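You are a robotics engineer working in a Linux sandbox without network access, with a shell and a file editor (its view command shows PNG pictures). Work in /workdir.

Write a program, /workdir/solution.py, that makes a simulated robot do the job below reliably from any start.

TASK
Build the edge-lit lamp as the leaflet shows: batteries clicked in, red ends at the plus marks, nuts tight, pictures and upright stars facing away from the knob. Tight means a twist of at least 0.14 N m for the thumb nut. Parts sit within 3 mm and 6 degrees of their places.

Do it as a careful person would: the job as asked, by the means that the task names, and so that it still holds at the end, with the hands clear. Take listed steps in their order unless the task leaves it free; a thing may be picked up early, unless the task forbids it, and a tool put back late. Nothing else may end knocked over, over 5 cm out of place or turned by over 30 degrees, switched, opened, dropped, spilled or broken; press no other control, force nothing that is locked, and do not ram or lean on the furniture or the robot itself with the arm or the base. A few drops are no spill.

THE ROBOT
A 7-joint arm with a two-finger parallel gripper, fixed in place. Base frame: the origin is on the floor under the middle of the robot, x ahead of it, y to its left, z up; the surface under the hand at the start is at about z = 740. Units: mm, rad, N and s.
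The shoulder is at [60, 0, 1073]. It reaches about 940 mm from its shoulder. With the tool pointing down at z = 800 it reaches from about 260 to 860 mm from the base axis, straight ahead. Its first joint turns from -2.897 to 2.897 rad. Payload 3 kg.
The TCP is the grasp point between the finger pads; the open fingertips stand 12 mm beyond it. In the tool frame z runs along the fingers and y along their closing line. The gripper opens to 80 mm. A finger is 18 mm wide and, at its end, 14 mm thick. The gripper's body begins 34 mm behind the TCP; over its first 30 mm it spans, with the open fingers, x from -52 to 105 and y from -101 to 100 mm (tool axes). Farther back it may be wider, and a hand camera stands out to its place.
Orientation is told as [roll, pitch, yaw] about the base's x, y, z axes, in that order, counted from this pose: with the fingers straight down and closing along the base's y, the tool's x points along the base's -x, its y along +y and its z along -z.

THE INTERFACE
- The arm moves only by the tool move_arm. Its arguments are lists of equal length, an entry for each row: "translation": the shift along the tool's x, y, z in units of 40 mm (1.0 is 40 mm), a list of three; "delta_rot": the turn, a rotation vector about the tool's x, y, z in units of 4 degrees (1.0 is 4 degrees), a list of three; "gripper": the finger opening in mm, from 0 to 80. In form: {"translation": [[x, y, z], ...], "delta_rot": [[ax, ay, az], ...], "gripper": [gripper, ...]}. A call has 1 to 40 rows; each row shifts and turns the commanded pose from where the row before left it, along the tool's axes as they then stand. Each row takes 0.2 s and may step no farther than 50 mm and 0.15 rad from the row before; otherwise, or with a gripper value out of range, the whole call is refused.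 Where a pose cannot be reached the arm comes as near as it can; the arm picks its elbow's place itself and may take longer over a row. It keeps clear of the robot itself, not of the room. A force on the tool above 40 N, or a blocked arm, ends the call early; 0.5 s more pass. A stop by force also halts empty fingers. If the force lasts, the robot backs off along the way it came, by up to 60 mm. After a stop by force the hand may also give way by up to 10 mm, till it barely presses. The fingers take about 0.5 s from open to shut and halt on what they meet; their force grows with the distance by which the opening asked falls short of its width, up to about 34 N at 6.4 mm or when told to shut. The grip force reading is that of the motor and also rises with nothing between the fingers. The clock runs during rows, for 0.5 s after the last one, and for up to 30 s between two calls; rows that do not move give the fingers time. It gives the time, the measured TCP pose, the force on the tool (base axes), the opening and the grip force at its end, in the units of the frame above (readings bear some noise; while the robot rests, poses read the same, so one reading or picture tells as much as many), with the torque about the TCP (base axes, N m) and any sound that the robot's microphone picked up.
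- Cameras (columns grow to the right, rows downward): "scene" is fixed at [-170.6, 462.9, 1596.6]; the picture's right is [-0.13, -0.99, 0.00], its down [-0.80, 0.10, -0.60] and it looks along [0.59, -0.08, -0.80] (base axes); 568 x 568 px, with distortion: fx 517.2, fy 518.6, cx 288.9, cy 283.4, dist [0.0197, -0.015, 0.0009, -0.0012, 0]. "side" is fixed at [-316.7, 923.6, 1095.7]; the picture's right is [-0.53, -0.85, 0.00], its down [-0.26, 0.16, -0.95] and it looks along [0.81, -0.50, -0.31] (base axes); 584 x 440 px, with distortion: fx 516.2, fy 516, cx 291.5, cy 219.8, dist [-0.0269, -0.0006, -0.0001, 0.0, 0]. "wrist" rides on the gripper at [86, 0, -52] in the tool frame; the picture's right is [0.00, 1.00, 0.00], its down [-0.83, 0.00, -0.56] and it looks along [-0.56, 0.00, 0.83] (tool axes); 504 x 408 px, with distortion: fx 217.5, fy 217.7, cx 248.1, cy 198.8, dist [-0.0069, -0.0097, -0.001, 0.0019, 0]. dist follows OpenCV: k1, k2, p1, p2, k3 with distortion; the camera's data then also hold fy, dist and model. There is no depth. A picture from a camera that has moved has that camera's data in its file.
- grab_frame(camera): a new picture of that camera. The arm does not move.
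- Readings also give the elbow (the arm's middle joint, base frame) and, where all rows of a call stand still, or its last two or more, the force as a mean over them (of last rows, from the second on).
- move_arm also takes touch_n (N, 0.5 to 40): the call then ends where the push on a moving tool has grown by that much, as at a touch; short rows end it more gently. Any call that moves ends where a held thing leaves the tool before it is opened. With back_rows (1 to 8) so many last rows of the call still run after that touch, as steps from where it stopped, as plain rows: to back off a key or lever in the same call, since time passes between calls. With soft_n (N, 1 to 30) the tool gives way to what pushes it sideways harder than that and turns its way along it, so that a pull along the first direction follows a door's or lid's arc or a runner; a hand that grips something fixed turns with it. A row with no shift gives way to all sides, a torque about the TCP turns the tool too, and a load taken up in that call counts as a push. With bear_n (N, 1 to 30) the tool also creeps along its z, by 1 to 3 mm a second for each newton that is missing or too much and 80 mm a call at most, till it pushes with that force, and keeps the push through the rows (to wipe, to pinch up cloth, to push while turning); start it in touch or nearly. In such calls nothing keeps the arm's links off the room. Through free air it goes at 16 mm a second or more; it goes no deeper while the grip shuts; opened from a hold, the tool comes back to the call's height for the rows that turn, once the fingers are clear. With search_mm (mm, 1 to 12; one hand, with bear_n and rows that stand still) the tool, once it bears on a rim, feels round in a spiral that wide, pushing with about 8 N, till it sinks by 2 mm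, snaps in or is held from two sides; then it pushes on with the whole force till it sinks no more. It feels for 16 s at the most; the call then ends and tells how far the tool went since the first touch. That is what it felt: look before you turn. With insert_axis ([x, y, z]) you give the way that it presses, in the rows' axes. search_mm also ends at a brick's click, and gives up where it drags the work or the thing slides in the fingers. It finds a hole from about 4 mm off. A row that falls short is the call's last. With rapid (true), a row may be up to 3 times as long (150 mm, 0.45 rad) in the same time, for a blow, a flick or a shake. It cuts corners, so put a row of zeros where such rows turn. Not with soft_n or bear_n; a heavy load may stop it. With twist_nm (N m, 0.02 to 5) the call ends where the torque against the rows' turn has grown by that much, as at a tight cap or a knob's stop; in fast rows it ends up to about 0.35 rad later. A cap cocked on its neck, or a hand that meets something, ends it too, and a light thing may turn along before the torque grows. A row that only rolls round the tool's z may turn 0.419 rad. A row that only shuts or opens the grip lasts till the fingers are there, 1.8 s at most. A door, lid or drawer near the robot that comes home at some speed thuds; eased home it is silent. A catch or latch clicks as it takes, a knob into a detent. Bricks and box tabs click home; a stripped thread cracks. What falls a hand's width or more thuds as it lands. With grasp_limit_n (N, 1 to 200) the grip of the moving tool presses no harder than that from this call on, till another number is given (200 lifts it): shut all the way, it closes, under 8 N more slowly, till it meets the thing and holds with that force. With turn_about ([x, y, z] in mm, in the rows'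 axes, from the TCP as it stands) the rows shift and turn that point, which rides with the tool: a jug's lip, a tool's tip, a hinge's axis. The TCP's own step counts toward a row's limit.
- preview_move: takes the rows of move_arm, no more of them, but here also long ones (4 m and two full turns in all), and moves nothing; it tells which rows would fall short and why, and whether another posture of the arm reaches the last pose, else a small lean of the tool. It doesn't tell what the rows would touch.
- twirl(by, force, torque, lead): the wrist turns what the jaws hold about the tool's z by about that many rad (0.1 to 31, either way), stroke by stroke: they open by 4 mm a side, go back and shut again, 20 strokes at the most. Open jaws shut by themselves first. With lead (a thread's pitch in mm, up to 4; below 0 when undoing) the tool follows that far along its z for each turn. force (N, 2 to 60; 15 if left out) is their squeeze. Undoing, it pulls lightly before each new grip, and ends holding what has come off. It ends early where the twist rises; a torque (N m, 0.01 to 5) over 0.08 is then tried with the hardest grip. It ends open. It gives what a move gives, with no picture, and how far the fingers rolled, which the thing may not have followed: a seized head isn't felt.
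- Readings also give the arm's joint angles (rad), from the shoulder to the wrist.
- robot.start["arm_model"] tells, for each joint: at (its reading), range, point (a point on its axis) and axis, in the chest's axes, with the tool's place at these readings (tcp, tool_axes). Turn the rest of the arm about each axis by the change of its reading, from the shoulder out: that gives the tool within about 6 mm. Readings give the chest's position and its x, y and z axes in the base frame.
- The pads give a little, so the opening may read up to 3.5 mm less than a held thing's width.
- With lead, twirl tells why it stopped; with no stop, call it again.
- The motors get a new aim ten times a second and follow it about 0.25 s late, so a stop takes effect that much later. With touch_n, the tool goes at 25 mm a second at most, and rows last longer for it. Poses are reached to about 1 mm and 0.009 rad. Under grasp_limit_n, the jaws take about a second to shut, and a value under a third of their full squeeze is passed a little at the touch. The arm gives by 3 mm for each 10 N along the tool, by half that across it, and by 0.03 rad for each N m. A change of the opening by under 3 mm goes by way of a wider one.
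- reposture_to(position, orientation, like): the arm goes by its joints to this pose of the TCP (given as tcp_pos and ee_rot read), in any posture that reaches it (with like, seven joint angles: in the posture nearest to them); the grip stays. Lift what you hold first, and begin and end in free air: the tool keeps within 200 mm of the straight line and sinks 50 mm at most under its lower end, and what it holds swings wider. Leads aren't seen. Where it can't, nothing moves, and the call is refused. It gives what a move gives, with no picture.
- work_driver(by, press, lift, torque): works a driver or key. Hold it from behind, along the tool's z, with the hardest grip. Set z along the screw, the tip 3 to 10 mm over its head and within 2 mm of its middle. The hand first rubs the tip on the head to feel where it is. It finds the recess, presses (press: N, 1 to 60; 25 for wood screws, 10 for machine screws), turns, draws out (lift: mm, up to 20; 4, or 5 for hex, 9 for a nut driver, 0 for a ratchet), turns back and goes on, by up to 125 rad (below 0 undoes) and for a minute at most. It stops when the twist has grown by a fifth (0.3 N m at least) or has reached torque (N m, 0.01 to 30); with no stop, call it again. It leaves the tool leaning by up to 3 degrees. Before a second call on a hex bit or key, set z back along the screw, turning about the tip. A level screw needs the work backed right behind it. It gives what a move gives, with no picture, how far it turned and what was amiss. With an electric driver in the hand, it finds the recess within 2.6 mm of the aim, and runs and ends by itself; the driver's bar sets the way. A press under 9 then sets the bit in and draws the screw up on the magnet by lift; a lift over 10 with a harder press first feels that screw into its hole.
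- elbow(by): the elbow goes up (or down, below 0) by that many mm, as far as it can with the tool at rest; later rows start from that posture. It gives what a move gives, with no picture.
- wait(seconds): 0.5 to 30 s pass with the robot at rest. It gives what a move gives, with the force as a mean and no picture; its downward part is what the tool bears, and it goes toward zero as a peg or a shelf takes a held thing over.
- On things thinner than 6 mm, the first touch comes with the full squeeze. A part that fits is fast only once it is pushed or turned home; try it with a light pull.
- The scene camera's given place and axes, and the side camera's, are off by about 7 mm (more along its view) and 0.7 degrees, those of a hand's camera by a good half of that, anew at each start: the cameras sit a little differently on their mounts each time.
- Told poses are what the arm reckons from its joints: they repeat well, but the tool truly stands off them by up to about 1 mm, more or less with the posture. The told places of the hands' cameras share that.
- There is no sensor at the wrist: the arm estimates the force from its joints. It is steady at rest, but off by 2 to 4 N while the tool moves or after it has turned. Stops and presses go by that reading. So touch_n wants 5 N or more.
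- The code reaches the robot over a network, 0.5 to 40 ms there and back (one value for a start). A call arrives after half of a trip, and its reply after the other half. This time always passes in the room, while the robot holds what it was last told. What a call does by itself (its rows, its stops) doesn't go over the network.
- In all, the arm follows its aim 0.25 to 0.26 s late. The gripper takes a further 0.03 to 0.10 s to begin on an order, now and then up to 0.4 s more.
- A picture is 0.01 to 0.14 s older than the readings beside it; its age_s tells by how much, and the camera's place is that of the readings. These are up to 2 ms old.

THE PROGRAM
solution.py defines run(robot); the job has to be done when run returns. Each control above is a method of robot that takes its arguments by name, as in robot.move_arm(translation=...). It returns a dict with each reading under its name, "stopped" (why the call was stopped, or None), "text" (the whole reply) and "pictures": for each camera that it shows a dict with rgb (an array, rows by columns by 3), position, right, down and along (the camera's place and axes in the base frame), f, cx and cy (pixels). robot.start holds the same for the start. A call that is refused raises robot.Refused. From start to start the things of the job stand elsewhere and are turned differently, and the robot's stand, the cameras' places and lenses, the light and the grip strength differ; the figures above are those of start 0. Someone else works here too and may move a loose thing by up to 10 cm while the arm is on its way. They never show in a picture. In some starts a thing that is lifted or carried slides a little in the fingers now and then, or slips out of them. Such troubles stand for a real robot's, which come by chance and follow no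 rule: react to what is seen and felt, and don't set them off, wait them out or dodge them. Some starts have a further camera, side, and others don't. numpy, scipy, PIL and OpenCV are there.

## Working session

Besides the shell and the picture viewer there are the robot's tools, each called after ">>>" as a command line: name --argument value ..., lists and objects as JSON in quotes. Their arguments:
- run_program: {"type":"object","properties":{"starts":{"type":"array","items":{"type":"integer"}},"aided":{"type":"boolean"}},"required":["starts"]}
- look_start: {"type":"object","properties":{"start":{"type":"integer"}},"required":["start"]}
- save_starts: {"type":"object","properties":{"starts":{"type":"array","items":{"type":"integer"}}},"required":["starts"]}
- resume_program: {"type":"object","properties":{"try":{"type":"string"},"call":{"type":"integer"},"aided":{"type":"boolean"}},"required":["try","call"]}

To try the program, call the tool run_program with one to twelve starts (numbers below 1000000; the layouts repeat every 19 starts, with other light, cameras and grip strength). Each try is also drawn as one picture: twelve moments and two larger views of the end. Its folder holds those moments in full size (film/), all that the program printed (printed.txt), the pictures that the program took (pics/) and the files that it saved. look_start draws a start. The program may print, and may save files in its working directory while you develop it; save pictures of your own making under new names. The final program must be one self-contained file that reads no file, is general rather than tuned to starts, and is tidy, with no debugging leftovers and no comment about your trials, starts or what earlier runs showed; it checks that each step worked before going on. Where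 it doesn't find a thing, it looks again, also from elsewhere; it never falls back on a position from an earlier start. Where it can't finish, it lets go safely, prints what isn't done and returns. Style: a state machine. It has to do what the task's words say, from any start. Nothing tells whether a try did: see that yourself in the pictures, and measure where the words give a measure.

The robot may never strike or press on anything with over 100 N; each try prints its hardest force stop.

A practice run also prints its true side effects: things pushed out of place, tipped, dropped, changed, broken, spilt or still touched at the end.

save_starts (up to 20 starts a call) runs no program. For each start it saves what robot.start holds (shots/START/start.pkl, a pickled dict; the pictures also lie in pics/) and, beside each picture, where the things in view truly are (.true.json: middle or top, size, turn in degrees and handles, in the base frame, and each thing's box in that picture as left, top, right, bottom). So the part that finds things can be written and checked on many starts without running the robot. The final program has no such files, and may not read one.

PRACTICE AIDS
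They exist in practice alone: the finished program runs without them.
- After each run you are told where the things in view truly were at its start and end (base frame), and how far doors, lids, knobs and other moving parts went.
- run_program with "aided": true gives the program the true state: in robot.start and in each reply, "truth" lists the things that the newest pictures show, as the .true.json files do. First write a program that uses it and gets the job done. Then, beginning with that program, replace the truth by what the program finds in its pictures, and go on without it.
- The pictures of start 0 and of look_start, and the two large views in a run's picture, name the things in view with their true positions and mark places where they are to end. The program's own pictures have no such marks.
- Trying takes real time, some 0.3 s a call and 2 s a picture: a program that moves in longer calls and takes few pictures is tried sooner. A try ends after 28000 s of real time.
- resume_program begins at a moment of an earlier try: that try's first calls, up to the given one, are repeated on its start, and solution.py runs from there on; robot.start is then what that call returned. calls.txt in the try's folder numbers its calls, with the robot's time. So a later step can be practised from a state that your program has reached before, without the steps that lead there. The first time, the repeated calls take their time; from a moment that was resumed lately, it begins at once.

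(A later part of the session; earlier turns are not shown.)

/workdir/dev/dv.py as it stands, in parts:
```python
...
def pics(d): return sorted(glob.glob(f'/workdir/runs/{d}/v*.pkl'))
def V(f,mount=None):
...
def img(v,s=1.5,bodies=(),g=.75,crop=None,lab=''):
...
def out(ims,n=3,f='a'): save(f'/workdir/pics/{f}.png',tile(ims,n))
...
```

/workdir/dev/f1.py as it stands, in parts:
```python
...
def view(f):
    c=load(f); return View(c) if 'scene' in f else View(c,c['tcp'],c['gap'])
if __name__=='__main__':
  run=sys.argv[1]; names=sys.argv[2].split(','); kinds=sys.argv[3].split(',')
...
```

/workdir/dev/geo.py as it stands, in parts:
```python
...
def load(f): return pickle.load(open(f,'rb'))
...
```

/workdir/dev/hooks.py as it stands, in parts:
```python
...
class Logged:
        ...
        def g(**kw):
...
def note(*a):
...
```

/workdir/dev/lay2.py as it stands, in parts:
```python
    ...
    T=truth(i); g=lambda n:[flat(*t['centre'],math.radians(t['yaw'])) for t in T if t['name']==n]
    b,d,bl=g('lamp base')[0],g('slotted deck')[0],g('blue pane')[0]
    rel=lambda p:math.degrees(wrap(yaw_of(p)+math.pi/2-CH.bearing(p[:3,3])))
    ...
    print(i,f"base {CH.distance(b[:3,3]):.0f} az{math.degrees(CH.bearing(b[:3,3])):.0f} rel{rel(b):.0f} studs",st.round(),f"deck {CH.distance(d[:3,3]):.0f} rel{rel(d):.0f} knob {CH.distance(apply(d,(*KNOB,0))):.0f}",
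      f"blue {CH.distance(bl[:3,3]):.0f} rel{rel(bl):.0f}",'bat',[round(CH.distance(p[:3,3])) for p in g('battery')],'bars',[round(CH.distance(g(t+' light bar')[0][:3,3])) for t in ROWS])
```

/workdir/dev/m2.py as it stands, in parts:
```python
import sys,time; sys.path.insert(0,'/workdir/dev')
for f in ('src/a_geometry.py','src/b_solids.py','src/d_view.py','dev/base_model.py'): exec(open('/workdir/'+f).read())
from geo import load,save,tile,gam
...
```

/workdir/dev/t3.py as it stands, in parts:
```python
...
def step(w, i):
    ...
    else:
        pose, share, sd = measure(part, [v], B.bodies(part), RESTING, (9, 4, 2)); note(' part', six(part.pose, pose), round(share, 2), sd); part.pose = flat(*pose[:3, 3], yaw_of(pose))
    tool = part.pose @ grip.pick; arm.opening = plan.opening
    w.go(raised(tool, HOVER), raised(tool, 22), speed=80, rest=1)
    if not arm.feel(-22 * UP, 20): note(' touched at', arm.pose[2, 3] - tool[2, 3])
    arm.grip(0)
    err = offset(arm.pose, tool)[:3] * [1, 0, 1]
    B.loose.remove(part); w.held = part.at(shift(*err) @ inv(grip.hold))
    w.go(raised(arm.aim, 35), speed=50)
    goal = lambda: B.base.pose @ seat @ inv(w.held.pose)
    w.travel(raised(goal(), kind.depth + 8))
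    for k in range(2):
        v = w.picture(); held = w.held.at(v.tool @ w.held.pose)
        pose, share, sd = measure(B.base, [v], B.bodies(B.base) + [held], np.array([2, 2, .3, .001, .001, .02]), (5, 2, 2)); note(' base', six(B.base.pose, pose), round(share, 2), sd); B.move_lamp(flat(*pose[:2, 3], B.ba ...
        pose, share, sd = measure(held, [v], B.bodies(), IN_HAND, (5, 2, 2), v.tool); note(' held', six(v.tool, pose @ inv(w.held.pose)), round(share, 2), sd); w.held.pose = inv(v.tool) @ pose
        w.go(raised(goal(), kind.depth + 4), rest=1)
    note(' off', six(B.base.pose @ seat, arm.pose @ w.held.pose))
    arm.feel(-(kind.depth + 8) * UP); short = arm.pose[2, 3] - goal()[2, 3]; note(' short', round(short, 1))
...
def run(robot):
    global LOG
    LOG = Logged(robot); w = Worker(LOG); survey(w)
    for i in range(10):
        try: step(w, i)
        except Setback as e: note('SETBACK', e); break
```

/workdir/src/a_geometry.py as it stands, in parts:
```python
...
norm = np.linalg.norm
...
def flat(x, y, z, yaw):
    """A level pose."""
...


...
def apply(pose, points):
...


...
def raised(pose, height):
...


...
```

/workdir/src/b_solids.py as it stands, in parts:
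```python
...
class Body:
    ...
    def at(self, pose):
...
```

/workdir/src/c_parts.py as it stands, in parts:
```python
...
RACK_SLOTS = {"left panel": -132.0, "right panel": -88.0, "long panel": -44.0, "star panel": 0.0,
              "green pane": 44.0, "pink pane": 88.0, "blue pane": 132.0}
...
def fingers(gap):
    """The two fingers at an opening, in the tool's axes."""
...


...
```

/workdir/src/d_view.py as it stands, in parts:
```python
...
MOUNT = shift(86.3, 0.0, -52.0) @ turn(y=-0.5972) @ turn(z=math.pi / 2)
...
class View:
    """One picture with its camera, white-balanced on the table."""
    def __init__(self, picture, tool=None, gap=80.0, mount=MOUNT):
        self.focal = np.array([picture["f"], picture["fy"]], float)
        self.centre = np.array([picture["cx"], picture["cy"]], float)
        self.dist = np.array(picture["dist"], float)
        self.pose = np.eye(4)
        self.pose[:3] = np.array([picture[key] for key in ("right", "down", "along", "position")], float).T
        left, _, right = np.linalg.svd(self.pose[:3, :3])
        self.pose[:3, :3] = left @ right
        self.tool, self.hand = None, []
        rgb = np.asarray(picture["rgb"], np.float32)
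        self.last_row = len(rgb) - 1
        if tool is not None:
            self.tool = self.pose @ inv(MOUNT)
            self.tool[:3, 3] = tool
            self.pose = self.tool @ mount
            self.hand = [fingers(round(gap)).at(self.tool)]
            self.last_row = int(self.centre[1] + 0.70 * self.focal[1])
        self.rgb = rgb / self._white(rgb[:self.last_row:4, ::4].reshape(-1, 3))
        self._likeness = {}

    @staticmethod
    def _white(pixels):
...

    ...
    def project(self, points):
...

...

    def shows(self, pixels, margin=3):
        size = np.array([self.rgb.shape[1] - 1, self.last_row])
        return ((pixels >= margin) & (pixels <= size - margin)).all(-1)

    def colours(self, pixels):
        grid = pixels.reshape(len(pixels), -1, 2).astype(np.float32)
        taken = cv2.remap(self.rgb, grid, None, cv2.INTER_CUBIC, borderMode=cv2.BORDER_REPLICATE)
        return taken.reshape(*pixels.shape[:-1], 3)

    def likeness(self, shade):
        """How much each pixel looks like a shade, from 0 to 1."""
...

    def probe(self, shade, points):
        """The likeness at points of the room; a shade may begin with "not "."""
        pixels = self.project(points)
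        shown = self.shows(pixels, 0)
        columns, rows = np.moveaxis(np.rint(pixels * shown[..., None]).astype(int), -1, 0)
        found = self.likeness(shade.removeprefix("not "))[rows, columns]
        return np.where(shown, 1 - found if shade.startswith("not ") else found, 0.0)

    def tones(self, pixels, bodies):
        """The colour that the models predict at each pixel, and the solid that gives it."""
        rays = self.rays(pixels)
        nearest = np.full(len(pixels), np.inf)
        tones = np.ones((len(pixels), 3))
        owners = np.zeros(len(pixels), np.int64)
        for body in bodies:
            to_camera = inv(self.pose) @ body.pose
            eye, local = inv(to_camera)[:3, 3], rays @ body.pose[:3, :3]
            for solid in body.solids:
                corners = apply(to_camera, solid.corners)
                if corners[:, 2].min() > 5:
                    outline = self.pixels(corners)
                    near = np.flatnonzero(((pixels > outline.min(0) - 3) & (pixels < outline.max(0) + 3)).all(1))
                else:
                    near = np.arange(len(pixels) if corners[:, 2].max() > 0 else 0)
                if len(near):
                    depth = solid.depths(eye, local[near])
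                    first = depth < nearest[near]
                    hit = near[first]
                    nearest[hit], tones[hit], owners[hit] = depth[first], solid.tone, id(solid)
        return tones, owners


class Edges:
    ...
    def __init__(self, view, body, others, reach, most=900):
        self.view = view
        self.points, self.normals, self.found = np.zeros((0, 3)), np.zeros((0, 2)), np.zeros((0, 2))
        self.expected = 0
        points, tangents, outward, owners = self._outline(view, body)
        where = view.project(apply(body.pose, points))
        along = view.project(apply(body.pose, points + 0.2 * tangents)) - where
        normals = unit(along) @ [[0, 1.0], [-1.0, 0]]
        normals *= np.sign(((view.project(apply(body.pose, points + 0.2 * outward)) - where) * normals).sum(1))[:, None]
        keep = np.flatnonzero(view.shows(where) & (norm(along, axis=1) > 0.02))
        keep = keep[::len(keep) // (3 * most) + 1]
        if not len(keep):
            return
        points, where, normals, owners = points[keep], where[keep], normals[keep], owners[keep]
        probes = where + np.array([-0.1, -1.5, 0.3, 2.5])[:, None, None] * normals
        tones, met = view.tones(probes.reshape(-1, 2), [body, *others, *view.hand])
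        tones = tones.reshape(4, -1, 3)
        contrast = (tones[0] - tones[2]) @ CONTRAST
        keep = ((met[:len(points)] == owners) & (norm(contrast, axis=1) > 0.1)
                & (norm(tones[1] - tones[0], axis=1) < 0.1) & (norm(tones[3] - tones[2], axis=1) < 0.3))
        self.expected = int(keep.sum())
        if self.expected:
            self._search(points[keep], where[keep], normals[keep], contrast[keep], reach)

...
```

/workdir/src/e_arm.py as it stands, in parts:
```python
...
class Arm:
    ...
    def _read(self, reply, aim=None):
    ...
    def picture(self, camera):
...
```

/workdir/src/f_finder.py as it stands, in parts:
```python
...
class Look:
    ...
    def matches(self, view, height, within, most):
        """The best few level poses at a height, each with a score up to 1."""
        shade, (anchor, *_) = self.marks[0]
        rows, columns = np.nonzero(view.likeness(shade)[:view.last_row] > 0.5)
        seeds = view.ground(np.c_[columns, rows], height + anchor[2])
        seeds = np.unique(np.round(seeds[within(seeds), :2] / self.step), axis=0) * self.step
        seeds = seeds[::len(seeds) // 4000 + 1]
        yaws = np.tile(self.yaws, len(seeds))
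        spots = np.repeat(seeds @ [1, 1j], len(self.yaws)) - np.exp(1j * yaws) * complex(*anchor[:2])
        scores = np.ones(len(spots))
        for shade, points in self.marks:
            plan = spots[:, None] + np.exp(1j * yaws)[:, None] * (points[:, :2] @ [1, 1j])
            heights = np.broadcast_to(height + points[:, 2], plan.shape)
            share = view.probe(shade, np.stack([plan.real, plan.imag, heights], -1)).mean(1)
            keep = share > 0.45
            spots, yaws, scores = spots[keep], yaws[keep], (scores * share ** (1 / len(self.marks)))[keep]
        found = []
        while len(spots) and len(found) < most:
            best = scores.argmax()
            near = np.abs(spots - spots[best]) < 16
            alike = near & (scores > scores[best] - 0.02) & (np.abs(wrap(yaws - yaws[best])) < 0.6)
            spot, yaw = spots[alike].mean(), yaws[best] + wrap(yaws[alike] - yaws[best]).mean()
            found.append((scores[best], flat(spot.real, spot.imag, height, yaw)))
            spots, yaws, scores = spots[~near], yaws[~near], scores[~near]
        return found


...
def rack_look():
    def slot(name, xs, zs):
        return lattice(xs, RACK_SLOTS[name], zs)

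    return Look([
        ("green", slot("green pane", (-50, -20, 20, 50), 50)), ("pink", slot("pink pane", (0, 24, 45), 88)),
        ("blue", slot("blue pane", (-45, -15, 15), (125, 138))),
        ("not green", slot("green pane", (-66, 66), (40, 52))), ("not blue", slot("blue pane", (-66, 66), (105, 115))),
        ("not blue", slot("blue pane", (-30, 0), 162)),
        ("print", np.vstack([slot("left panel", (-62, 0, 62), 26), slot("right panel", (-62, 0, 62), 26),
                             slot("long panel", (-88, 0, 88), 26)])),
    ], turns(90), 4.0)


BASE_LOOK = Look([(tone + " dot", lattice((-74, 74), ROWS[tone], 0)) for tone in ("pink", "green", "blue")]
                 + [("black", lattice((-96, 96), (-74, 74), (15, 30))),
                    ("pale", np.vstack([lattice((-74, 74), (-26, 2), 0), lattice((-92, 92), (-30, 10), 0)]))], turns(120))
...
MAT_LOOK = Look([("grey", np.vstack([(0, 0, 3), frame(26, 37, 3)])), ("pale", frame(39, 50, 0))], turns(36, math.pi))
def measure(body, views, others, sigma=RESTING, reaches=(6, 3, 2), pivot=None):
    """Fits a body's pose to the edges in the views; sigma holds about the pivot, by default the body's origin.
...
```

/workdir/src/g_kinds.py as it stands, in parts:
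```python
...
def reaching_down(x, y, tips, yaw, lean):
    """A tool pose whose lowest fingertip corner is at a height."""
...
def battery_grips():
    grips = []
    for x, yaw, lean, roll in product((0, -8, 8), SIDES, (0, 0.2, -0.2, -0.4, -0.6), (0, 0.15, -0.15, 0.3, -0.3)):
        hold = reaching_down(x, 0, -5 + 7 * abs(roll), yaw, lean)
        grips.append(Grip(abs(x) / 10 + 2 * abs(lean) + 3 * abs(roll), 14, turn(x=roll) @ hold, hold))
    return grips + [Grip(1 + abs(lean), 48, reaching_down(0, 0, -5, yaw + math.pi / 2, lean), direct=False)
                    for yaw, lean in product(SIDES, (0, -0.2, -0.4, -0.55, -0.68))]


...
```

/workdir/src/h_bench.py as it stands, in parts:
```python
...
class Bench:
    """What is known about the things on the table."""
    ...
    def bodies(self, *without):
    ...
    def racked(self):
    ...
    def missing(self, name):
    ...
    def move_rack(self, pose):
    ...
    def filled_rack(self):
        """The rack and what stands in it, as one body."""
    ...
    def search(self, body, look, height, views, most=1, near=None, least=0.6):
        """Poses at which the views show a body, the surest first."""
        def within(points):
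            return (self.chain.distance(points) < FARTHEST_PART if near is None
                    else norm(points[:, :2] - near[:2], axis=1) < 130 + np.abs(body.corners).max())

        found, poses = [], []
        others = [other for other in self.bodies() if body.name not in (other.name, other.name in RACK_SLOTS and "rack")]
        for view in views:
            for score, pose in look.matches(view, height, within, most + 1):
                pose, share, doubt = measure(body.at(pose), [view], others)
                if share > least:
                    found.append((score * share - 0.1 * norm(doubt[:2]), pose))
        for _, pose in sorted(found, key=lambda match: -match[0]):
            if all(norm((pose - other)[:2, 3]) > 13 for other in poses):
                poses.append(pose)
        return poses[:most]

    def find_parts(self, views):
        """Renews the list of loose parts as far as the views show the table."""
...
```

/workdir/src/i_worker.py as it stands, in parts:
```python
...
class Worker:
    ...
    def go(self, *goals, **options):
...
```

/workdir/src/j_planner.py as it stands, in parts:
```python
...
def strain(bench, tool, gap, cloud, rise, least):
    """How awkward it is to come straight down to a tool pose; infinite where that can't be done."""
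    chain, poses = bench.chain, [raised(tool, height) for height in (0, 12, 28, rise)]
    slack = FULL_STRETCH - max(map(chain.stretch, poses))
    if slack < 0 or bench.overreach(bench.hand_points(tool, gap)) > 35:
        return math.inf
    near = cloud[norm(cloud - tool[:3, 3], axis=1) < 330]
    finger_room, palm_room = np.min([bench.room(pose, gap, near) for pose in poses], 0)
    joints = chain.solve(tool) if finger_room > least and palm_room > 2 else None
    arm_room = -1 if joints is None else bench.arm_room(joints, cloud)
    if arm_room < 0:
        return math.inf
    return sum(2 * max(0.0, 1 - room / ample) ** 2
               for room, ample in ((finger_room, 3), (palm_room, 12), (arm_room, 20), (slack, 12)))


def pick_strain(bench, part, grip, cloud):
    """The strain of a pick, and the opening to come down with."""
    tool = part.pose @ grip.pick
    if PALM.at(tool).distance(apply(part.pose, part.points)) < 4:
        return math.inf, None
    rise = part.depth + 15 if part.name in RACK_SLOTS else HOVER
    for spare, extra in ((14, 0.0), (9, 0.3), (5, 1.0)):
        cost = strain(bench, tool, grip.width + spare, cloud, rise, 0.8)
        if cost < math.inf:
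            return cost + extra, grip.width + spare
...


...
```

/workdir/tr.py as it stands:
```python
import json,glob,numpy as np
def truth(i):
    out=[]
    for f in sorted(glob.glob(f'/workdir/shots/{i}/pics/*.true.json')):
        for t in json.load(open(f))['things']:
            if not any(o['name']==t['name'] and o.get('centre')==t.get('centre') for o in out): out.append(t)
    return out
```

View /workdir/pics/a.png

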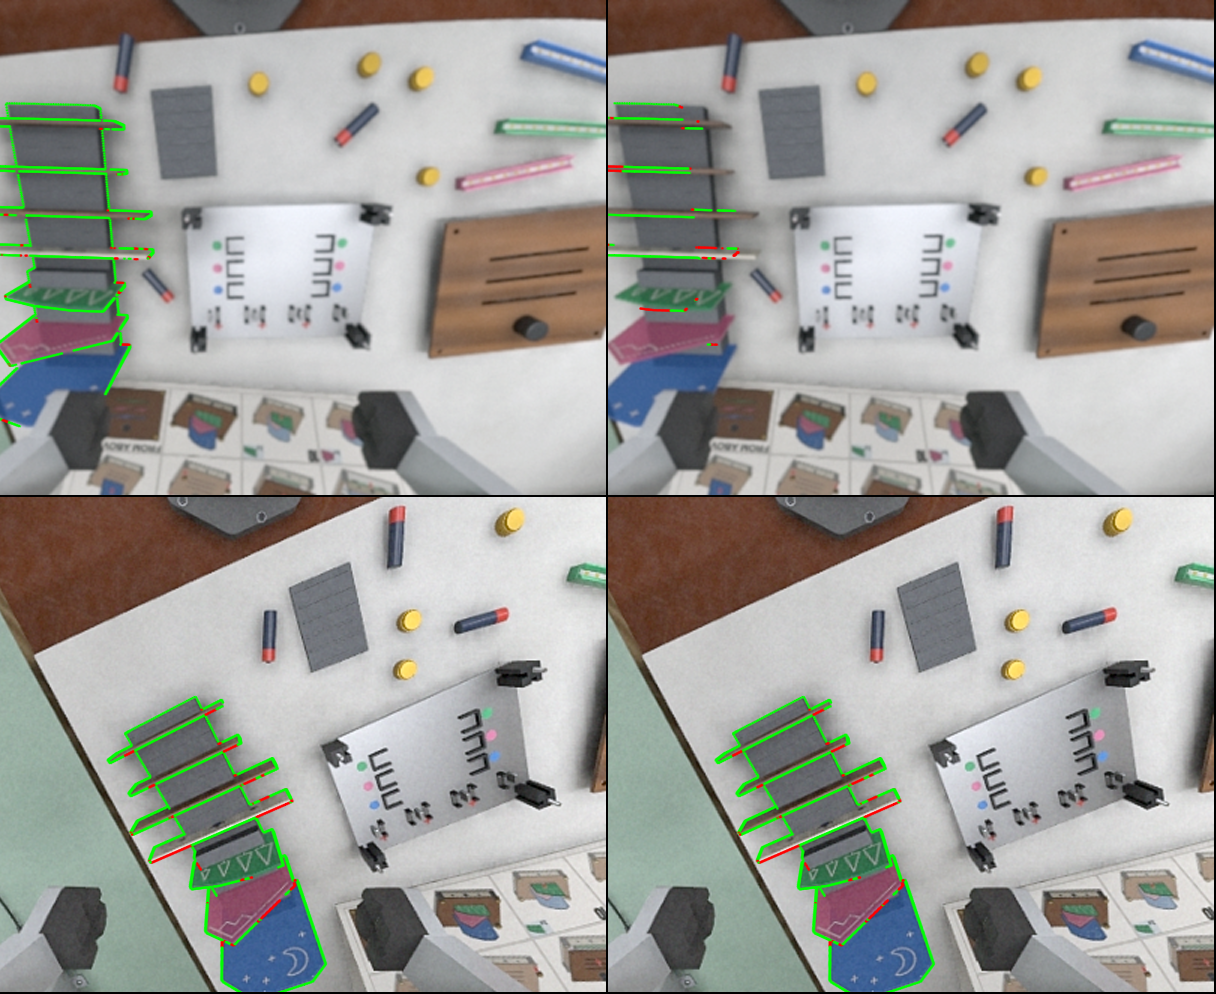

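```bash
cd /workdir; cat > /tmp/a.py <<'E'
exec(open('/workdir/dev/dv.py').read())
v=V(('009_start11',4)); p=flat(641,271,746,math.radians(-51)); B=Bench(CH); R=B.filled_rack()
q,sh,sd=measure(R.at(p),[v],[]); print(sh,q[:3,3])
for s,pts in rack_look().marks: print(s,v.probe(s,apply(p,pts)),v.probe(s,apply(q,pts)))
out([img(v,2.5,[],crop=(130,60,400,380))],1)
E
python /tmp/a.py
```

```text
0.9027086788280818 [639.56 271.59 741.83]
green [0. 0. 1. 1.] [0.52 0.19 1.   1.  ]
pink [1.   1.   0.76] [1. 1. 1.]
blue [0. 0. 0. 0. 1. 0.] [0. 0. 0. 0. 1. 0.]
not green [1. 1. 1. 1.] [1. 1. 1. 1.]
not blue [1. 1. 1. 1.] [1. 1. 1. 1.]
not blue [1. 1.] [1. 1.]
print [0.   0.31 0.14 0.71 0.71 0.36 0.93 1.   0.87] [0.   0.31 0.14 0.98 0.71 0.64 1.   1.   1.  ]
```

View /workdir/pics/a.png

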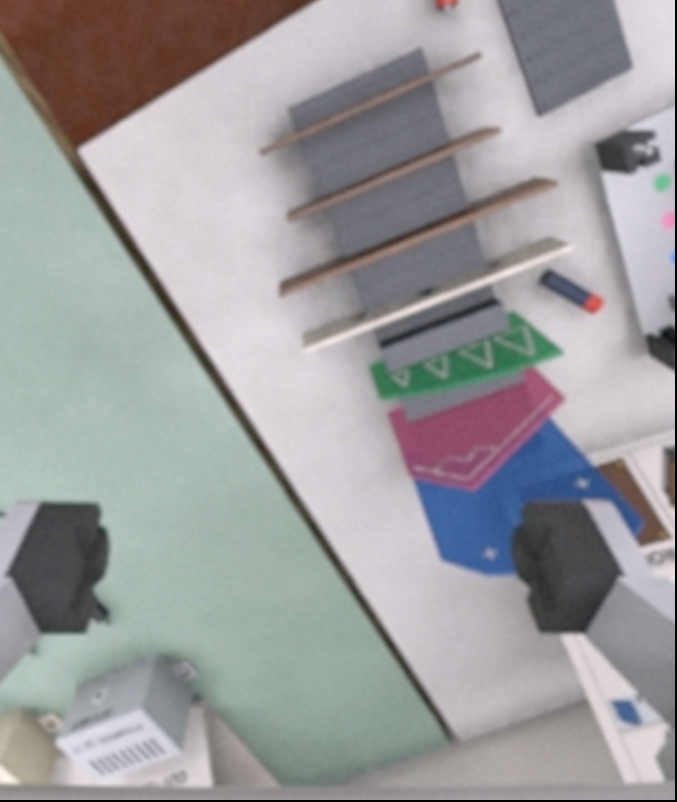

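```bash
cd /workdir; python - <<'E'
s=open('src/d_view.py').read()
s=s.replace('''        self.last_row = len(rgb) - 1
''','''        self.clear = np.zeros(rgb.shape[:2], bool)
        self.clear[2:-2, 2:-2] = True
''')
s=s.replace('''            self.hand = [fingers(round(gap)).at(self.tool)]
            self.last_row = int(self.centre[1] + 0.70 * self.focal[1])
        self.rgb = rgb / self._white(rgb[:self.last_row:4, ::4].reshape(-1, 3))
        self._likeness = {}
''','''            self.clear &= ~self._hand_mask(gap)
        self.rgb = rgb / self._white(rgb[self.clear][::15])
        self._likeness = {}

    def _hand_mask(self, gap):
        mask = np.zeros(self.clear.shape, np.uint8)
        mask[int(self.centre[1] + 0.70 * self.focal[1]):] = 1
        for solid in fingers(round(gap)).solids:
            outline = np.rint(self.project(apply(self.tool, solid.corners))).astype(np.int32)
            cv2.fillConvexPoly(mask, cv2.convexHull(outline), 1)
        return cv2.dilate(mask, np.ones((9, 9), np.uint8)) > 0
''')
s=s.replace("        self.tool, self.hand = None, []\n","        self.tool = None\n")
a=s.index("    def shows("); b=s.index("    def colours(")
s=s[:a]+'''    def _read(self, picture, pixels):
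        columns, rows = np.moveaxis(np.rint(np.clip(pixels, 0, np.array(picture.shape[::-1]) - 1)).astype(int), -1, 0)
        return picture[rows, columns]

    def shows(self, pixels):
        return self._read(self.clear, pixels)

'''+s[b:]
a=s.index("    def probe("); b=s.index("    def tones(")
s=s[:a]+'''    def probe(self, shade, points, unseen=0.5):
        """The likeness at points of the room; a shade may begin with "not "."""
        pixels = self.project(points)
        found = self._read(self.likeness(shade.removeprefix("not ")), pixels)
        return np.where(self.shows(pixels), 1 - found if shade.startswith("not ") else found, unseen)

'''+s[b:]
s=s.replace("[body, *others, *view.hand]","[body, *others]")
open('src/d_view.py','w').write(s)
s=open('src/f_finder.py').read()
s=s.replace("np.nonzero(view.likeness(shade)[:view.last_row] > 0.5)","np.nonzero((view.likeness(shade) > 0.5) & view.clear)")
s=s.replace('''        ("green", slot("green pane", (-50, -20, 20, 50), 50)), ("pink", slot("pink pane", (0, 24, 45), 88)),
        ("blue", slot("blue pane", (-45, -15, 15), (125, 138))),''','''        ("pink", slot("pink pane", (24, 0, 45), (88, 78))), ("green", slot("green pane", range(-50, 51, 20), (40, 50))),
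        ("blue", slot("blue pane", range(-45, 31, 15), (118, 136))),''')
open('src/f_finder.py','w').write(s)
s=open('src/h_bench.py').read()
s=s.replace('''        others = [other for other in self.bodies() if body.name not in (other.name, other.name in RACK_SLOTS and "rack")]
''','''        others = [other for other in self.bodies(*self.racked() * (body.name == "rack")) if other.name != body.name]
''')
open('src/h_bench.py','w').write(s)
s=open('src/g_kinds.py').read()
s=s.replace("reaching_down(x, 0, -5 + 7 * abs(roll), yaw, lean)","reaching_down(x, 0, -6.6 + 7 * abs(roll), yaw, lean)")
open('src/g_kinds.py','w').write(s)
s=open('src/j_planner.py').read()
s=s.replace("rise, 0.8)","rise, 0.8)")
open('src/j_planner.py','w').write(s)
s=open('dev/t3.py').read()
s=s.replace("for i in range(10):","for i in range(3, 10):").replace("except Setback as e: note('SETBACK', e); break","except Setback as e: note('SETBACK', e); w.held = None")
s=s.replace("    w.go(raised(arm.aim, 35), speed=50)\n","    if name == 'battery': w.picture()\n    w.go(raised(arm.aim, 35), speed=50)\n")
open('dev/t3.py','w').write(s)
E
sed -i 's/    return sum(2 \* max/    return sum(2 * max/' src/j_planner.py
cat > dev/f2.py <<'E'
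exec(open('/workdir/dev/dv.py').read())
# finder regression on saved surveys
def surveys():
    for d in sorted(glob.glob('/workdir/runs/00[79]_start*')):
        i=int(d.split('start')[1]); fs=pics(d.split('/')[-1]); m=load(fs[-1]).get('mount',MOUNT)
        vs=[]
        for f in fs[:3]:
            c=load(f); vs.append(View(c,c['tcp'],c['gap'],m))
        yield i,vs
if __name__=='__main__':
  for i,vs in surveys():
    B=Bench(CH); t=time.time(); T=truth(i%19)
    B.base.pose=B.search(B.base,BASE_LOOK,751,vs)[0]; B.move_rack(B.search(B.filled_rack(),rack_look(),746,vs)[0])
    m=B.search(B.mat,MAT_LOOK,740,vs,least=.66); B.mat.pose=m[0] if m else None; B.find_parts(vs)
    err={}
    for p in B.loose+[B.base]:
        n={'nut':None,'deck':'slotted deck','base':'lamp base'}.get(p.name,p.name.replace(' bar',' light bar').replace('left','short').replace('right','short'))
        if n: err[p.name]=max(err.get(p.name,0),round(min(norm(p.pose[:2,3]-x['centre'][:2]) for x in T if x['name']==n)))
    print(i,len(B.loose),'mat',len(m),{k:v for k,v in err.items() if v>3},[k for k in B.kinds if B.missing(k)],round(time.time()-t))
E
python dev/f2.py; ./build.sh src/[a-z]_*.py dev/hooks.py dev/t3.py
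```

```text
12 18 mat 1 {'left panel': 8, 'right panel': 8, 'long panel': 8, 'star panel': 8, 'green pane': 8, 'pink pane': 9, 'blue pane': 9, 'battery': 10, 'deck': 9, 'blue bar': 8, 'pink bar': 5, 'green bar': 9, 'base': 8} [] 5
13 18 mat 1 {'right panel': 4, 'long panel': 4, 'green pane': 4, 'pink pane': 4, 'battery': 4, 'deck': 4, 'blue bar': 4, 'pink bar': 4, 'green bar': 5, 'base': 4} [] 5
14 17 mat 1 {'green pane': 4, 'pink pane': 4, 'blue pane': 4, 'battery': 9, 'blue bar': 5, 'pink bar': 4} ['deck'] 5
15 16 mat 1 {'blue bar': 659} ['deck', 'green bar'] 5
16 17 mat 1 {} ['deck'] 5
17 18 mat 1 {} [] 5
18 17 mat 1 {} ['deck'] 5
4 17 mat 1 {'green bar': 652} ['battery'] 5
11 18 mat 1 {'battery': 4} [] 5
9 18 mat 1 {} [] 5
1212 solution.py
```

>>> run_program --starts '[11,9]'

```text
start 11: the program ran to its end; ended at 240 s after 142 calls; force stops 0; side effects: none; picture: runs/010_start11/film.png
truly, at the start (base frame, mm): lamp base middle [503.0, 480.0, 769.0], turned -48.0 degrees; green light bar middle [190.0, 586.0, 749.0], turned -49.0 degrees; pink light bar middle [244.0, 593.0, 749.0], turned -36.0 degrees; blue light bar middle [138.0, 552.0, 749.0], turned -58.0 degrees; short panel middle [539.0, 187.0, 763.0], turned -51.0 degrees; short panel middle [573.0, 215.0, 763.0], turned -51.0 degrees; long panel middle [607.0, 243.0, 763.0], turned -51.0 degrees; star panel middle [641.0, 271.0, 763.0], turned -51.0 degrees; green pane middle [675.0, 299.0, 786.0], turned -51.0 degrees; pink pane middle [709.0, 327.0, 805.0], turned -51.0 degrees; blue pane middle [743.0, 354.0, 822.0], turned -51.0 degrees; slotted deck middle [307.0, 716.0, 773.0], turned -42.0 degrees; battery middle [448.0, 208.0, 747.0], turned 26.0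 degrees; battery middle [331.0, 425.0, 747.0], turned -5.0 degrees; battery middle [612.0, 376.0, 747.0], turned 78.0 degrees; thumb nut middle [311.0, 525.0, 747.0], turned 171.0 degrees
truly, at the end (base frame, mm): lamp base middle [504.0, 478.0, 769.0], turned -46.0 degrees; green light bar middle [190.0, 586.0, 749.0], turned -49.0 degrees; pink light bar middle [244.0, 593.0, 749.0], turned -36.0 degrees; blue light bar middle [138.0, 552.0, 749.0], turned -58.0 degrees; short panel middle [434.0, 553.0, 768.0], turned 44.0 degrees; short panel middle [575.0, 404.0, 768.0], turned 43.0 degrees; long panel middle [559.0, 532.0, 785.0], turned 134.0 degrees; star panel middle [448.0, 426.0, 768.0], turned -46.0 degrees; green pane middle [675.0, 299.0, 786.0], turned -51.0 degrees; pink pane middle [709.0, 327.0, 805.0], turned -51.0 degrees; blue pane middle [743.0, 354.0, 822.0], turned -51.0 degrees; slotted deck middle [307.0, 716.0, 773.0], turned -42.0 degrees; battery middle [539.0, 512.0, 762.0], turned -46.0 degrees; battery middle [500.0, 554.0, 762.0], turned -47.0 degrees; battery middle [612.0, 376.0, 747.0], turned 78.0 degrees; thumb nut middle [311.0, 525.0, 747.0], turned 171.0 degrees

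start 9: the program ran to its end; ended at 274 s after 162 calls; force stops 0; side effects: none; picture: runs/010_start9/film.png
truly, at the start (base frame, mm): lamp base middle [549.0, 487.0, 769.0], turned -41.0 degrees; green light bar middle [295.0, 557.0, 749.0], turned -72.0 degrees; pink light bar middle [100.0, 552.0, 749.0], turned 133.0 degrees; blue light bar middle [175.0, 596.0, 749.0], turned -171.0 degrees; short panel middle [633.0, 179.0, 763.0], turned -40.0 degrees; short panel middle [661.0, 213.0, 763.0], turned -40.0 degrees; long panel middle [689.0, 246.0, 763.0], turned -40.0 degrees; star panel middle [718.0, 280.0, 763.0], turned -40.0 degrees; green pane middle [746.0, 314.0, 786.0], turned -40.0 degrees; pink pane middle [774.0, 347.0, 805.0], turned -40.0 degrees; blue pane middle [803.0, 381.0, 822.0], turned -40.0 degrees; slotted deck middle [352.0, 724.0, 773.0], turned -55.0 degrees; battery middle [393.0, 439.0, 747.0], turned 130.0 degrees; battery middle [498.0, 243.0, 747.0], turned 24.0 degrees; battery middle [369.0, 316.0, 747.0], turned -150.0 degrees; thumb nut middle [207.0, 455.0, 747.0], turned 24.0 degrees
truly, at the end (base frame, mm): lamp base middle [542.0, 479.0, 769.0], turned -43.0 degrees; green light bar middle [295.0, 557.0, 749.0], turned -72.0 degrees; pink light bar middle [100.0, 552.0, 749.0], turned 133.0 degrees; blue light bar middle [175.0, 596.0, 749.0], turned -171.0 degrees; short panel middle [467.0, 548.0, 768.0], turned 47.0 degrees; short panel middle [617.0, 410.0, 768.0], turned 47.0 degrees; long panel middle [607.0, 547.0, 764.0], turned 148.0 degrees; star panel middle [489.0, 423.0, 785.0], turned -43.0 degrees; green pane middle [746.0, 314.0, 786.0], turned -40.0 degrees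; pink pane middle [774.0, 347.0, 805.0], turned -40.0 degrees; blue pane middle [803.0, 381.0, 822.0], turned -40.0 degrees; slotted deck middle [352.0, 724.0, 773.0], turned -55.0 degrees; battery middle [616.0, 476.0, 762.0], turned -42.0 degrees; battery middle [532.0, 554.0, 762.0], turned -43.0 degrees; battery middle [574.0, 515.0, 762.0], turned -43.0 degrees; thumb nut middle [207.0, 455.0, 747.0], turned 24.0 degrees
```

```bash
cd /workdir; cat > dev/lg.sh <<'E'
#!/bin/bash
# lg.sh RUN FROM TO WIDTH : compact log (plain unstopped moves are left out unless ALL=1)
awk -v a=${2:-0} -v b=${3:-99999} '{ if ($1 ~ /^[0-9]+$/) n=$1; if (n>=a && n<=b) print }' /workdir/runs/$1/log.txt | grep -v ' picture$' | ( [ -n "$ALL" ] && cat || grep -Ev '^ +[0-9]+ t[0-9.]+ (move [0-9]+|repo 0) \{\} .*g[0-9./]+ $' ) | sed "s/, /,/g; s/{}//; s/  */ /g; s/the force on the tool changed by as much as was asked.*as far as the tool got/TOUCH/; s/the force on the tool changed by as much.*/TOUCH/; s/'insert_axis': \[[^]]*\],\?//; s/'//g; s/{grasp_limit_n: 200.0}/GRIP/; s/ T\[[^]]*\]//; s/: /:/g" | cut -c1-${4:-260}
E
dev/lg.sh 010_start9 26 | grep -v '^found' | sed 's/\] \([01]\.[0-9]*\) \[.*/] \1/'
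```

```text
 part [-0.5 0.7 0.1 -0. -0.5 -4.4] 0.87
 31 t51.2 move 6 {touch_n:8.0} [497.4,242.7,752.4] [-0.004,0.0,0.417] F[-0.9,1.9,0.6] g27.9/0.1 
 32 t52.3 move 2 GRIP [497.4,242.7,752.3] [-0.004,0.0,0.417] F[-0.9,2.2,0.8] g12.6/29.8 
 base [-0.2 0.1 0.1 -0.5 -0.4 -0.7] 0.98
 held [-0. 0.1 0.2 -0.3 -5.8 2.4] 1.0
 base [ 0. -0.1 -0. -0.5 -0.7 -0.1] 0.98
 held [-0.2 0. 0.1 -0.2 -3.4 0. ] 0.86
 off [-0.1 -0.1 16.1 -1.5 -0.2 4.2]
 42 t63.9 move 12 {touch_n:8.0} [537.6,560.7,767.2] [-0.002,0.007,-0.707] F[0.5,0.1,1.7] g12.6/29.8 heard:snap | stopped in row 12:TOUCH
 short 0.9
 43 t65.0 move 2 GRIP [537.3,560.4,766.7] [-0.002,0.007,-0.707] F[-0.2,-1.9,-1.4] g22.1/1.1 
 base [ 0.4 -1.4 0.1 -0.4 -0.3 2. ] 0.37
 DONE [ 1.2 -2.6 -1. 0.3 -2.1 13.4] 0.82
STEP 4 battery cost 0.48 open 28 grip [0. 0. 5.4] [ 0. 0. -1.] -1.0
 part [-0.2 0.1 0.1 -0. -0.4 -2.7] 0.97
 51 t78.6 move 6 {touch_n:8.0} [369.5,315.3,752.5] [0.002,0.0,-2.621] F[0.8,-1.8,-0.5] g27.5/0.1 
 52 t79.7 move 2 GRIP [369.5,315.3,752.5] [0.002,0.001,-2.621] F[0.4,-2.2,-1.0] g12.6/30.6 
 base [ 0.4 -0.2 0.2 -0.2 -0.8 -2.4] 0.38
 held [ -1. 0.1 -0.7 -0.4 -10.3 2.2] 1.0
 base [ 0. -1.5 -0.2 -0.1 -1.3 20.8] 0.99
 held [ 0.2 -0. -0.1 0. 4.4 1. ] 1.0
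 off [-0.3 -0.4 16.3 -1.6 -3.8 -0.9]
 62 t95.0 move 12 {touch_n:8.0} [578.3,521.3,766.4] [-0.002,0.0,-0.691] F[-0.3,-1.1,0.7] g12.9/30.2 heard:snap | stopped in row 12:TOUCH
 short 0.9
 63 t95.9 move 2 GRIP [578.6,520.7,766.1] [-0.003,0.008,-0.691] F[0.4,-0.3,0.0] g21.8/0.0 
 base [-0. 0.1 0.1 -0.1 -0.9 -0.5] 0.99
 DONE [-0.1 0.3 0.6 0.5 2.5 0.8] 0.97
STEP 5 battery cost 1.98 open 28 grip [0. 0. 8.15] [ 0.39 -0. -0.92] 0.9210609940028851
 part [ 0.5 0. -0.1 0. 0.2 1.7] 0.96
 71 t105.8 move 6 {touch_n:8.0} [392.8,440.0,754.6] [0.0,0.401,-0.873] F[-1.5,0.3,0.2] g27.9/0.2 
 72 t107.0 move 2 GRIP [392.7,440.0,754.5] [0.0,0.401,-0.873] F[-1.4,0.5,0.0] g12.6/30.0 
 base [-0.3 -0.6 -0. 0. -0.2 1.6] 1.0
 held [ 0.9 0.1 -0.2 -0.8 6.1 0.4] 0.69
 base [ 0.2 -0.1 0. 0. -0.1 0.5] 1.0
 held [ 0.7 0.1 -0.5 -1.1 11.2 1.7] 0.79
 off [-0.1 -0.1 16.4 -3.7 0.7 -1.8]
 82 t119.9 move 12 {touch_n:8.0} [622.9,484.5,770.4] [0.003,0.384,2.452] F[0.9,0.7,-0.6] g12.6/29.3 heard:snap | stopped in row 12:TOUCH
 short 3.1
 83 t137.0 move 3 {bear_n:20,search_mm:2.5} [623.3,481.1,769.6] [-0.009,0.383,2.429] F[7.0,-0.1,7.7] g12.9/29.9 the tool went since the first touch:[0.6,-3.6,-0.7]
 searched [ 2.8 -1.8 2.3 7.4 -0.3 -20.3]
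 84 t138.8 move 2 GRIP [622.9,480.8,769.1] [-0.009,0.383,2.429] F[-1.4,0.4,-2.5] g22.4/1.4 
 base [ -0.7 2.9 -0. -0. 0. -10.4] 0.16
 DONE [-0. 0. 0. 0. 0. 0.] 0.0
STEP 6 long panel cost 1.01 open 18 grip [56.62 0. 33.47] [-0.3 0. -0.96] 0.955336489125606
 rack [-0.7 0.6 -1.1 -3.2 -1.6 -3.2] 0.89
 92 t149.7 move 6 {touch_n:8.0} [732.2,208.7,779.3] [-0.002,-0.299,2.437] F[-2.5,-0.7,1.2] g18.0/0.1 
 93 t150.6 move 2 GRIP [732.2,208.6,779.3] [-0.002,-0.299,2.437] F[-2.4,-0.9,0.8] g3.4/29.8 
 base [ 0.1 -1.8 0.1 0. 0.3 12.1] 0.16
 held [ 1.7 0.1 -0. -0.7 35.4 1.2] 0.55
 base [ -0.4 -4.5 0.3 0.2 0.6 -30.4] 0.51
 held [-0.3 0.1 0.1 -4.6 47.8 0.5] 0.79
 off [ 0.2 -1.1 37.5 -1.8 -1.2 9.1]
 102 t165.9 move 24 {touch_n:8.0} [553.9,576.5,817.1] [-0.003,-0.379,-0.705] F[1.0,0.9,1.5] g3.4/29.9 stopped in row 8:TOUCH
 short 32.0
 103 t175.4 move 3 {bear_n:12,search_mm:2.5} [552.9,577.3,810.4] [0.007,-0.353,-0.702] F[2.0,3.2,0.6] g3.4/29.9 the tool went since the first touch:[-1.2,0.5,-6.6] | stopped in row 3:it sank and bears again,or is held from two sides; the commanded pose is now 
 searched [ 2.6 -2.1 23.7 -11.8 -30.3 21.1]
 104 t176.6 move 2 GRIP [552.9,577.3,810.3] [0.007,-0.353,-0.711] F[0.3,2.7,-0.3] g12.2/0.0 
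 base [ -3.1 -3.2 -0. -0.3 -0.3 -31. ] 0.96
 DONE [ 0.1 -2.7 0.2 4.3 -1.6 17.7] 0.3
STEP 7 left panel cost 0.0 open 18 grip [ 0. 0. 33.] [ 0. 0. -1.] -1.0
 rack [ 0.6 0.2 0.2 -0.7 3.8 2. ] 0.85
 111 t184.8 move 6 {touch_n:8.0} [632.6,178.2,778.6] [-0.002,0.005,-0.702] F[1.7,0.9,0.7] g18.4/0.1 
 112 t185.9 move 2 GRIP [632.5,178.2,778.5] [-0.002,0.005,-0.702] F[1.7,0.9,0.6] g3.4/30.5 
 base [ 0.2 -0.2 0.1 0.2 -0.9 0.7] 0.95
 held [-0.1 0.2 -0.5 -1.2 9.8 -0.5] 0.99
 base [-0.2 -0.1 0.1 0.1 -1. -0.2] 0.95
 held [ 0.1 -0.1 -0.5 -7.4 -25.9 1.1] 0.96
 off [ 0.3 0.1 37.8 5.6 -2.1 1.6]
 121 t200.8 move 24 {touch_n:8.0} [466.1,549.9,783.5] [-0.007,0.007,0.822] F[0.3,0.9,0.3] g3.4/30.3 stopped in row 24:TOUCH
 short 0.7
 122 t201.7 move 2 GRIP [465.8,549.0,783.6] [-0.009,0.016,0.822] F[-0.7,-0.5,-0.9] g12.2/0.1 
 base [ 0.2 -0.2 0.4 0.2 -0.9 1.8] 0.94
 DONE [ 0.3 -0.4 4.2 5.9 6.1 -2.1] 0.74
STEP 8 right panel cost 0.32 open 18 grip [-25.25 0. 33. ] [ 0. 0. -1.] -1.0
 rack [ 0.2 0. 0.4 2. -5.6 -0.6] 0.84
 129 t210.1 move 6 {touch_n:8.0} [642.2,228.4,778.8] [0.0,-0.003,-0.696] F[0.4,1.2,-0.5] g18.4/0.0 
 130 t211.0 move 2 GRIP [642.2,228.4,778.8] [0.0,-0.003,-0.696] F[0.2,0.9,-0.6] g3.1/29.6 
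 base [ 0.1 0.5 -0.2 0.2 -0.7 0.2] 0.89
 held [ 0. 0.2 -0.3 2. 36.2 1. ] 0.87
 base [ 0.1 -0.2 -0.2 0. -0.7 0.1] 0.89
 held [-0. 0. -0. 0.7 -2. -0.5] 0.83
 off [ 0.5 -0.2 38.2 1.3 -0.8 1.5]
 139 t224.9 move 24 {touch_n:8.0} [598.0,392.2,784.2] [0.001,-0.042,0.824] F[0.2,-0.2,5.7] g3.1/29.8 
 short 0.6
 140 t226.8 move 2 GRIP [597.9,392.1,784.1] [0.003,-0.042,0.824] F[0.6,0.0,-0.1] g12.2/0.0 
 base [-0.1 0.1 -0.2 0.3 -1. 0.2] 0.89
 DONE [ -0.2 -0.3 -2.2 -10.4 15.3 0.9] 0.99
STEP 9 star panel cost 1.42 open 18 grip [75.5 0. 33.47] [-0.3 0. -0.96] 0.955336489125606
 rack [-0.9 -0.3 -0.7 -2.7 0. -0.1] 0.82
 148 t238.4 move 6 {touch_n:8.0} [774.6,230.6,779.1] [0.002,-0.293,2.441] F[2.0,-0.5,-1.0] g18.4/0.2 
 149 t239.5 move 2 GRIP [774.7,230.6,779.2] [0.0,-0.293,2.441] F[2.1,-0.3,-1.1] g3.4/29.5 
 base [ 0.4 -0.2 -0.2 0. -0.5 -1.9] 0.85
 held [ 0.4 0.1 -0.5 5. -11.8 1.5] 0.48
 base [-0.2 -0. -0.1 0.2 -0.8 -0.1] 0.85
 held [ 0.5 0.1 -0.2 1.5 -0.3 0.3] 0.55
 off [ 0.1 -0.5 38.2 -1. 0.1 0.3]
 158 t252.9 move 24 {touch_n:8.0} [542.9,373.5,793.9] [0.005,-0.295,2.394] F[0.1,0.0,0.5] g3.4/30.4 stopped in row 19:TOUCH
 short 9.8
 159 t270.6 move 3 {bear_n:12,search_mm:2.5} [544.6,370.7,785.9] [0.0,-0.284,2.405] F[3.5,3.4,7.9] g3.4/30.0 the tool went since the first touch:[1.5,-2.9,-0.8]
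 searched [ 3.5 -1.3 1.6 5.8 -3.9 10.3]
 160 t272.1 move 2 GRIP [544.5,370.7,785.9] [0.002,-0.284,2.403] F[-1.5,1.0,-1.3] g12.2/0.1 
 base [ 3.1 -0.3 0. 0.3 -0.4 1.6] 0.88
 DONE [ 0. -0.5 9.2 1.8 1.5 -0. ] 0.76
```

```bash
cd /workdir; sed -i 's/| cut -c1-\${4:-260}/| sed "s,\\] \\([01]\\.[0-9]*\\) \\[.*,] \\1," | cut -c1-${4:-260}/' dev/lg.sh; dev/lg.sh 010_start11 26 | grep -v '^found' | grep -v GRIP | awk '/^STEP 5|NOPLAN/{p=1} p' | cut -c1-170; cat > /tmp/a.py <<'E'
exec(open('/workdir/dev/dv.py').read())
ims=[]
for r,n in (('010_start9',119),('010_start9',137),('010_start9',156),('010_start9',162)):
    v=V((r,n)); ims.append(img(v,1.3,[b for b in (v.held,v.bodies[0]) if b],lab=f'{r} {n}'))
out(ims,2)
E
python /tmp/a.py
```

```text
NOPLAN battery
STEP 6 long panel cost 1.01 open 18 grip [56.62 0. 33.47] [-0.3 0. -0.96] 0.955336489125606
 rack [-0.9 1.3 0. -1.9 -1.7 -0.9] 0.89
 72 t123.9 move 6 {touch_n:8.0} [642.2,199.4,780.3] [0.002,-0.302,2.255] F[-0.3,-0.4,-1.3] g18.1/0.1 
 base [-0.1 -0.4 -0.1 0. 0.5 -0.4] 0.96
 held [-0.3 0.1 0.1 1.1 0.3 5.2] 1.0
 base [-0.1 0.1 -0.2 0.2 0.8 0. ] 0.96
 held [-0.1 0. 0.1 0.5 0.5 0.4] 1.0
 off [ 0.6 0.1 38.1 4.7 -1.8 1. ]
 82 t140.5 move 24 {touch_n:8.0} [519.8,574.7,815.5] [0.0,-0.297,-0.81] F[-0.3,-1.4,0.5] g3.4/28.4 stopped in row 8:TOUCH
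 short 31.3
 83 t157.7 move 3 {bear_n:12,search_mm:2.5} [522.4,570.0,809.1] [0.009,-0.267,-0.815] F[-0.5,4.9,6.3] g3.4/27.9 the tool went since the first touch:[2.4,-4.4,-5.3]
 searched [ -3.9 0.7 23. -8.6 -33.8 -2. ]
 base [ 2. 0.1 -0.1 0.1 -0.1 0.3] 0.97
 DONE [ 0.1 -0.4 -0.2 0.4 -9.9 -6.9] 0.7
STEP 7 left panel cost 0.0 open 18 grip [ 0. 0. 33.] [ 0. 0. -1.] -1.0
 rack [ 0.4 -0.2 0.2 4. 1.4 3.2] 0.92
 91 t167.6 move 6 {touch_n:8.0} [538.7,187.5,778.7] [0.003,0.002,-0.887] F[-1.5,-1.0,-1.5] g18.3/0.0 
 base [ 0.2 -0.3 -0. -0.2 -1. 0.6] 0.98
 held [-0.1 0.1 -0.6 2.9 14.9 3.6] 0.98
 base [-0. -0. 0.1 0.2 -0.5 -0.2] 0.97
 held [ 0.1 -0. -0.4 -0.9 -3. -0.2] 0.96
 off [ 0.5 -0.1 37.9 2. -4. -0.5]
 101 t183.8 move 24 {touch_n:8.0} [433.8,552.8,783.8] [0.004,-0.007,0.759] F[1.3,-1.4,1.5] g3.4/28.0 stopped in row 24:TOUCH
 short 1.0
 base [ 0.2 -0.2 0.1 0.1 -0.6 -0.3] 0.96
 DONE [-0.4 0.3 -2.2 -8.8 13.2 -1.1] 0.98
STEP 8 right panel cost 0.47 open 18 grip [-25.25 0. 33.38] [ 0.15 0. -0.99] -0.9887710779360422
 rack [ 0.1 -0.2 -0. 1.7 0.2 -0.8] 0.91
 110 t194.7 move 6 {touch_n:8.0} [557.1,233.9,778.9] [0.003,-0.145,-0.887] F[-1.4,0.2,1.5] g18.3/0.0 
 base [ 0. 1.2 -0.1 0.2 0.1 1.1] 0.91
 held [-0.2 0.1 0.3 0. 15.8 5. ] 0.71
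 base [-0.1 -0.2 0.1 0.1 0.4 0.1] 0.86
 held [ 0. 0. 0.1 -0.5 -1. 0.1] 0.73
 off [ 0.1 -0.4 37.9 -1.7 1.8 -4.6]
 120 t210.4 move 24 {touch_n:8.0} [557.0,387.7,784.0] [-0.004,-0.159,0.759] F[-1.8,2.7,6.3] g3.4/28.3 
 short -0.6
 base [-0.1 0.3 0.1 0. 0.2 -0.3] 0.86
 DONE [-0.2 -0.3 -2.6 -7.1 12.4 -4. ] 0.99
STEP 9 star panel cost 1.34 open 18 grip [75.5 0. 33.47] [-0.3 0. -0.96] 0.955336489125606
 rack [-0.7 0.2 -0.2 -4.6 -3.1 -2. ] 0.85
 129 t223.3 move 6 {touch_n:8.0} [688.4,212.2,779.2] [-0.004,-0.3,2.253] F[0.6,0.3,1.2] g18.3/0.1 
 base [ 0.3 -0.1 -0.1 -0. -0.4 -1.6] 0.85
 held [ 0.5 0.1 -0.4 3.9 -26.3 3.6] 0.44
 base [ 0.1 0. -0. -0.1 -0.5 0.2] 0.84
 held [ 0.4 0.1 -0.2 2. -23.1 -2.4] 0.5
 off [-0. 0.2 38.3 2.4 0.4 0.8]
 139 t237.1 move 24 {touch_n:8.0} [500.3,371.3,784.1] [0.002,-0.257,2.328] F[2.1,-2.7,6.0] g3.4/28.0 
 short 0.1
 base [ 0.1 -0. -0.1 -0.1 -0.3 -0.2] 0.86
 DONE [ 0.1 0.3 -2.7 4.7 -16.5 1.3] 0.69
```

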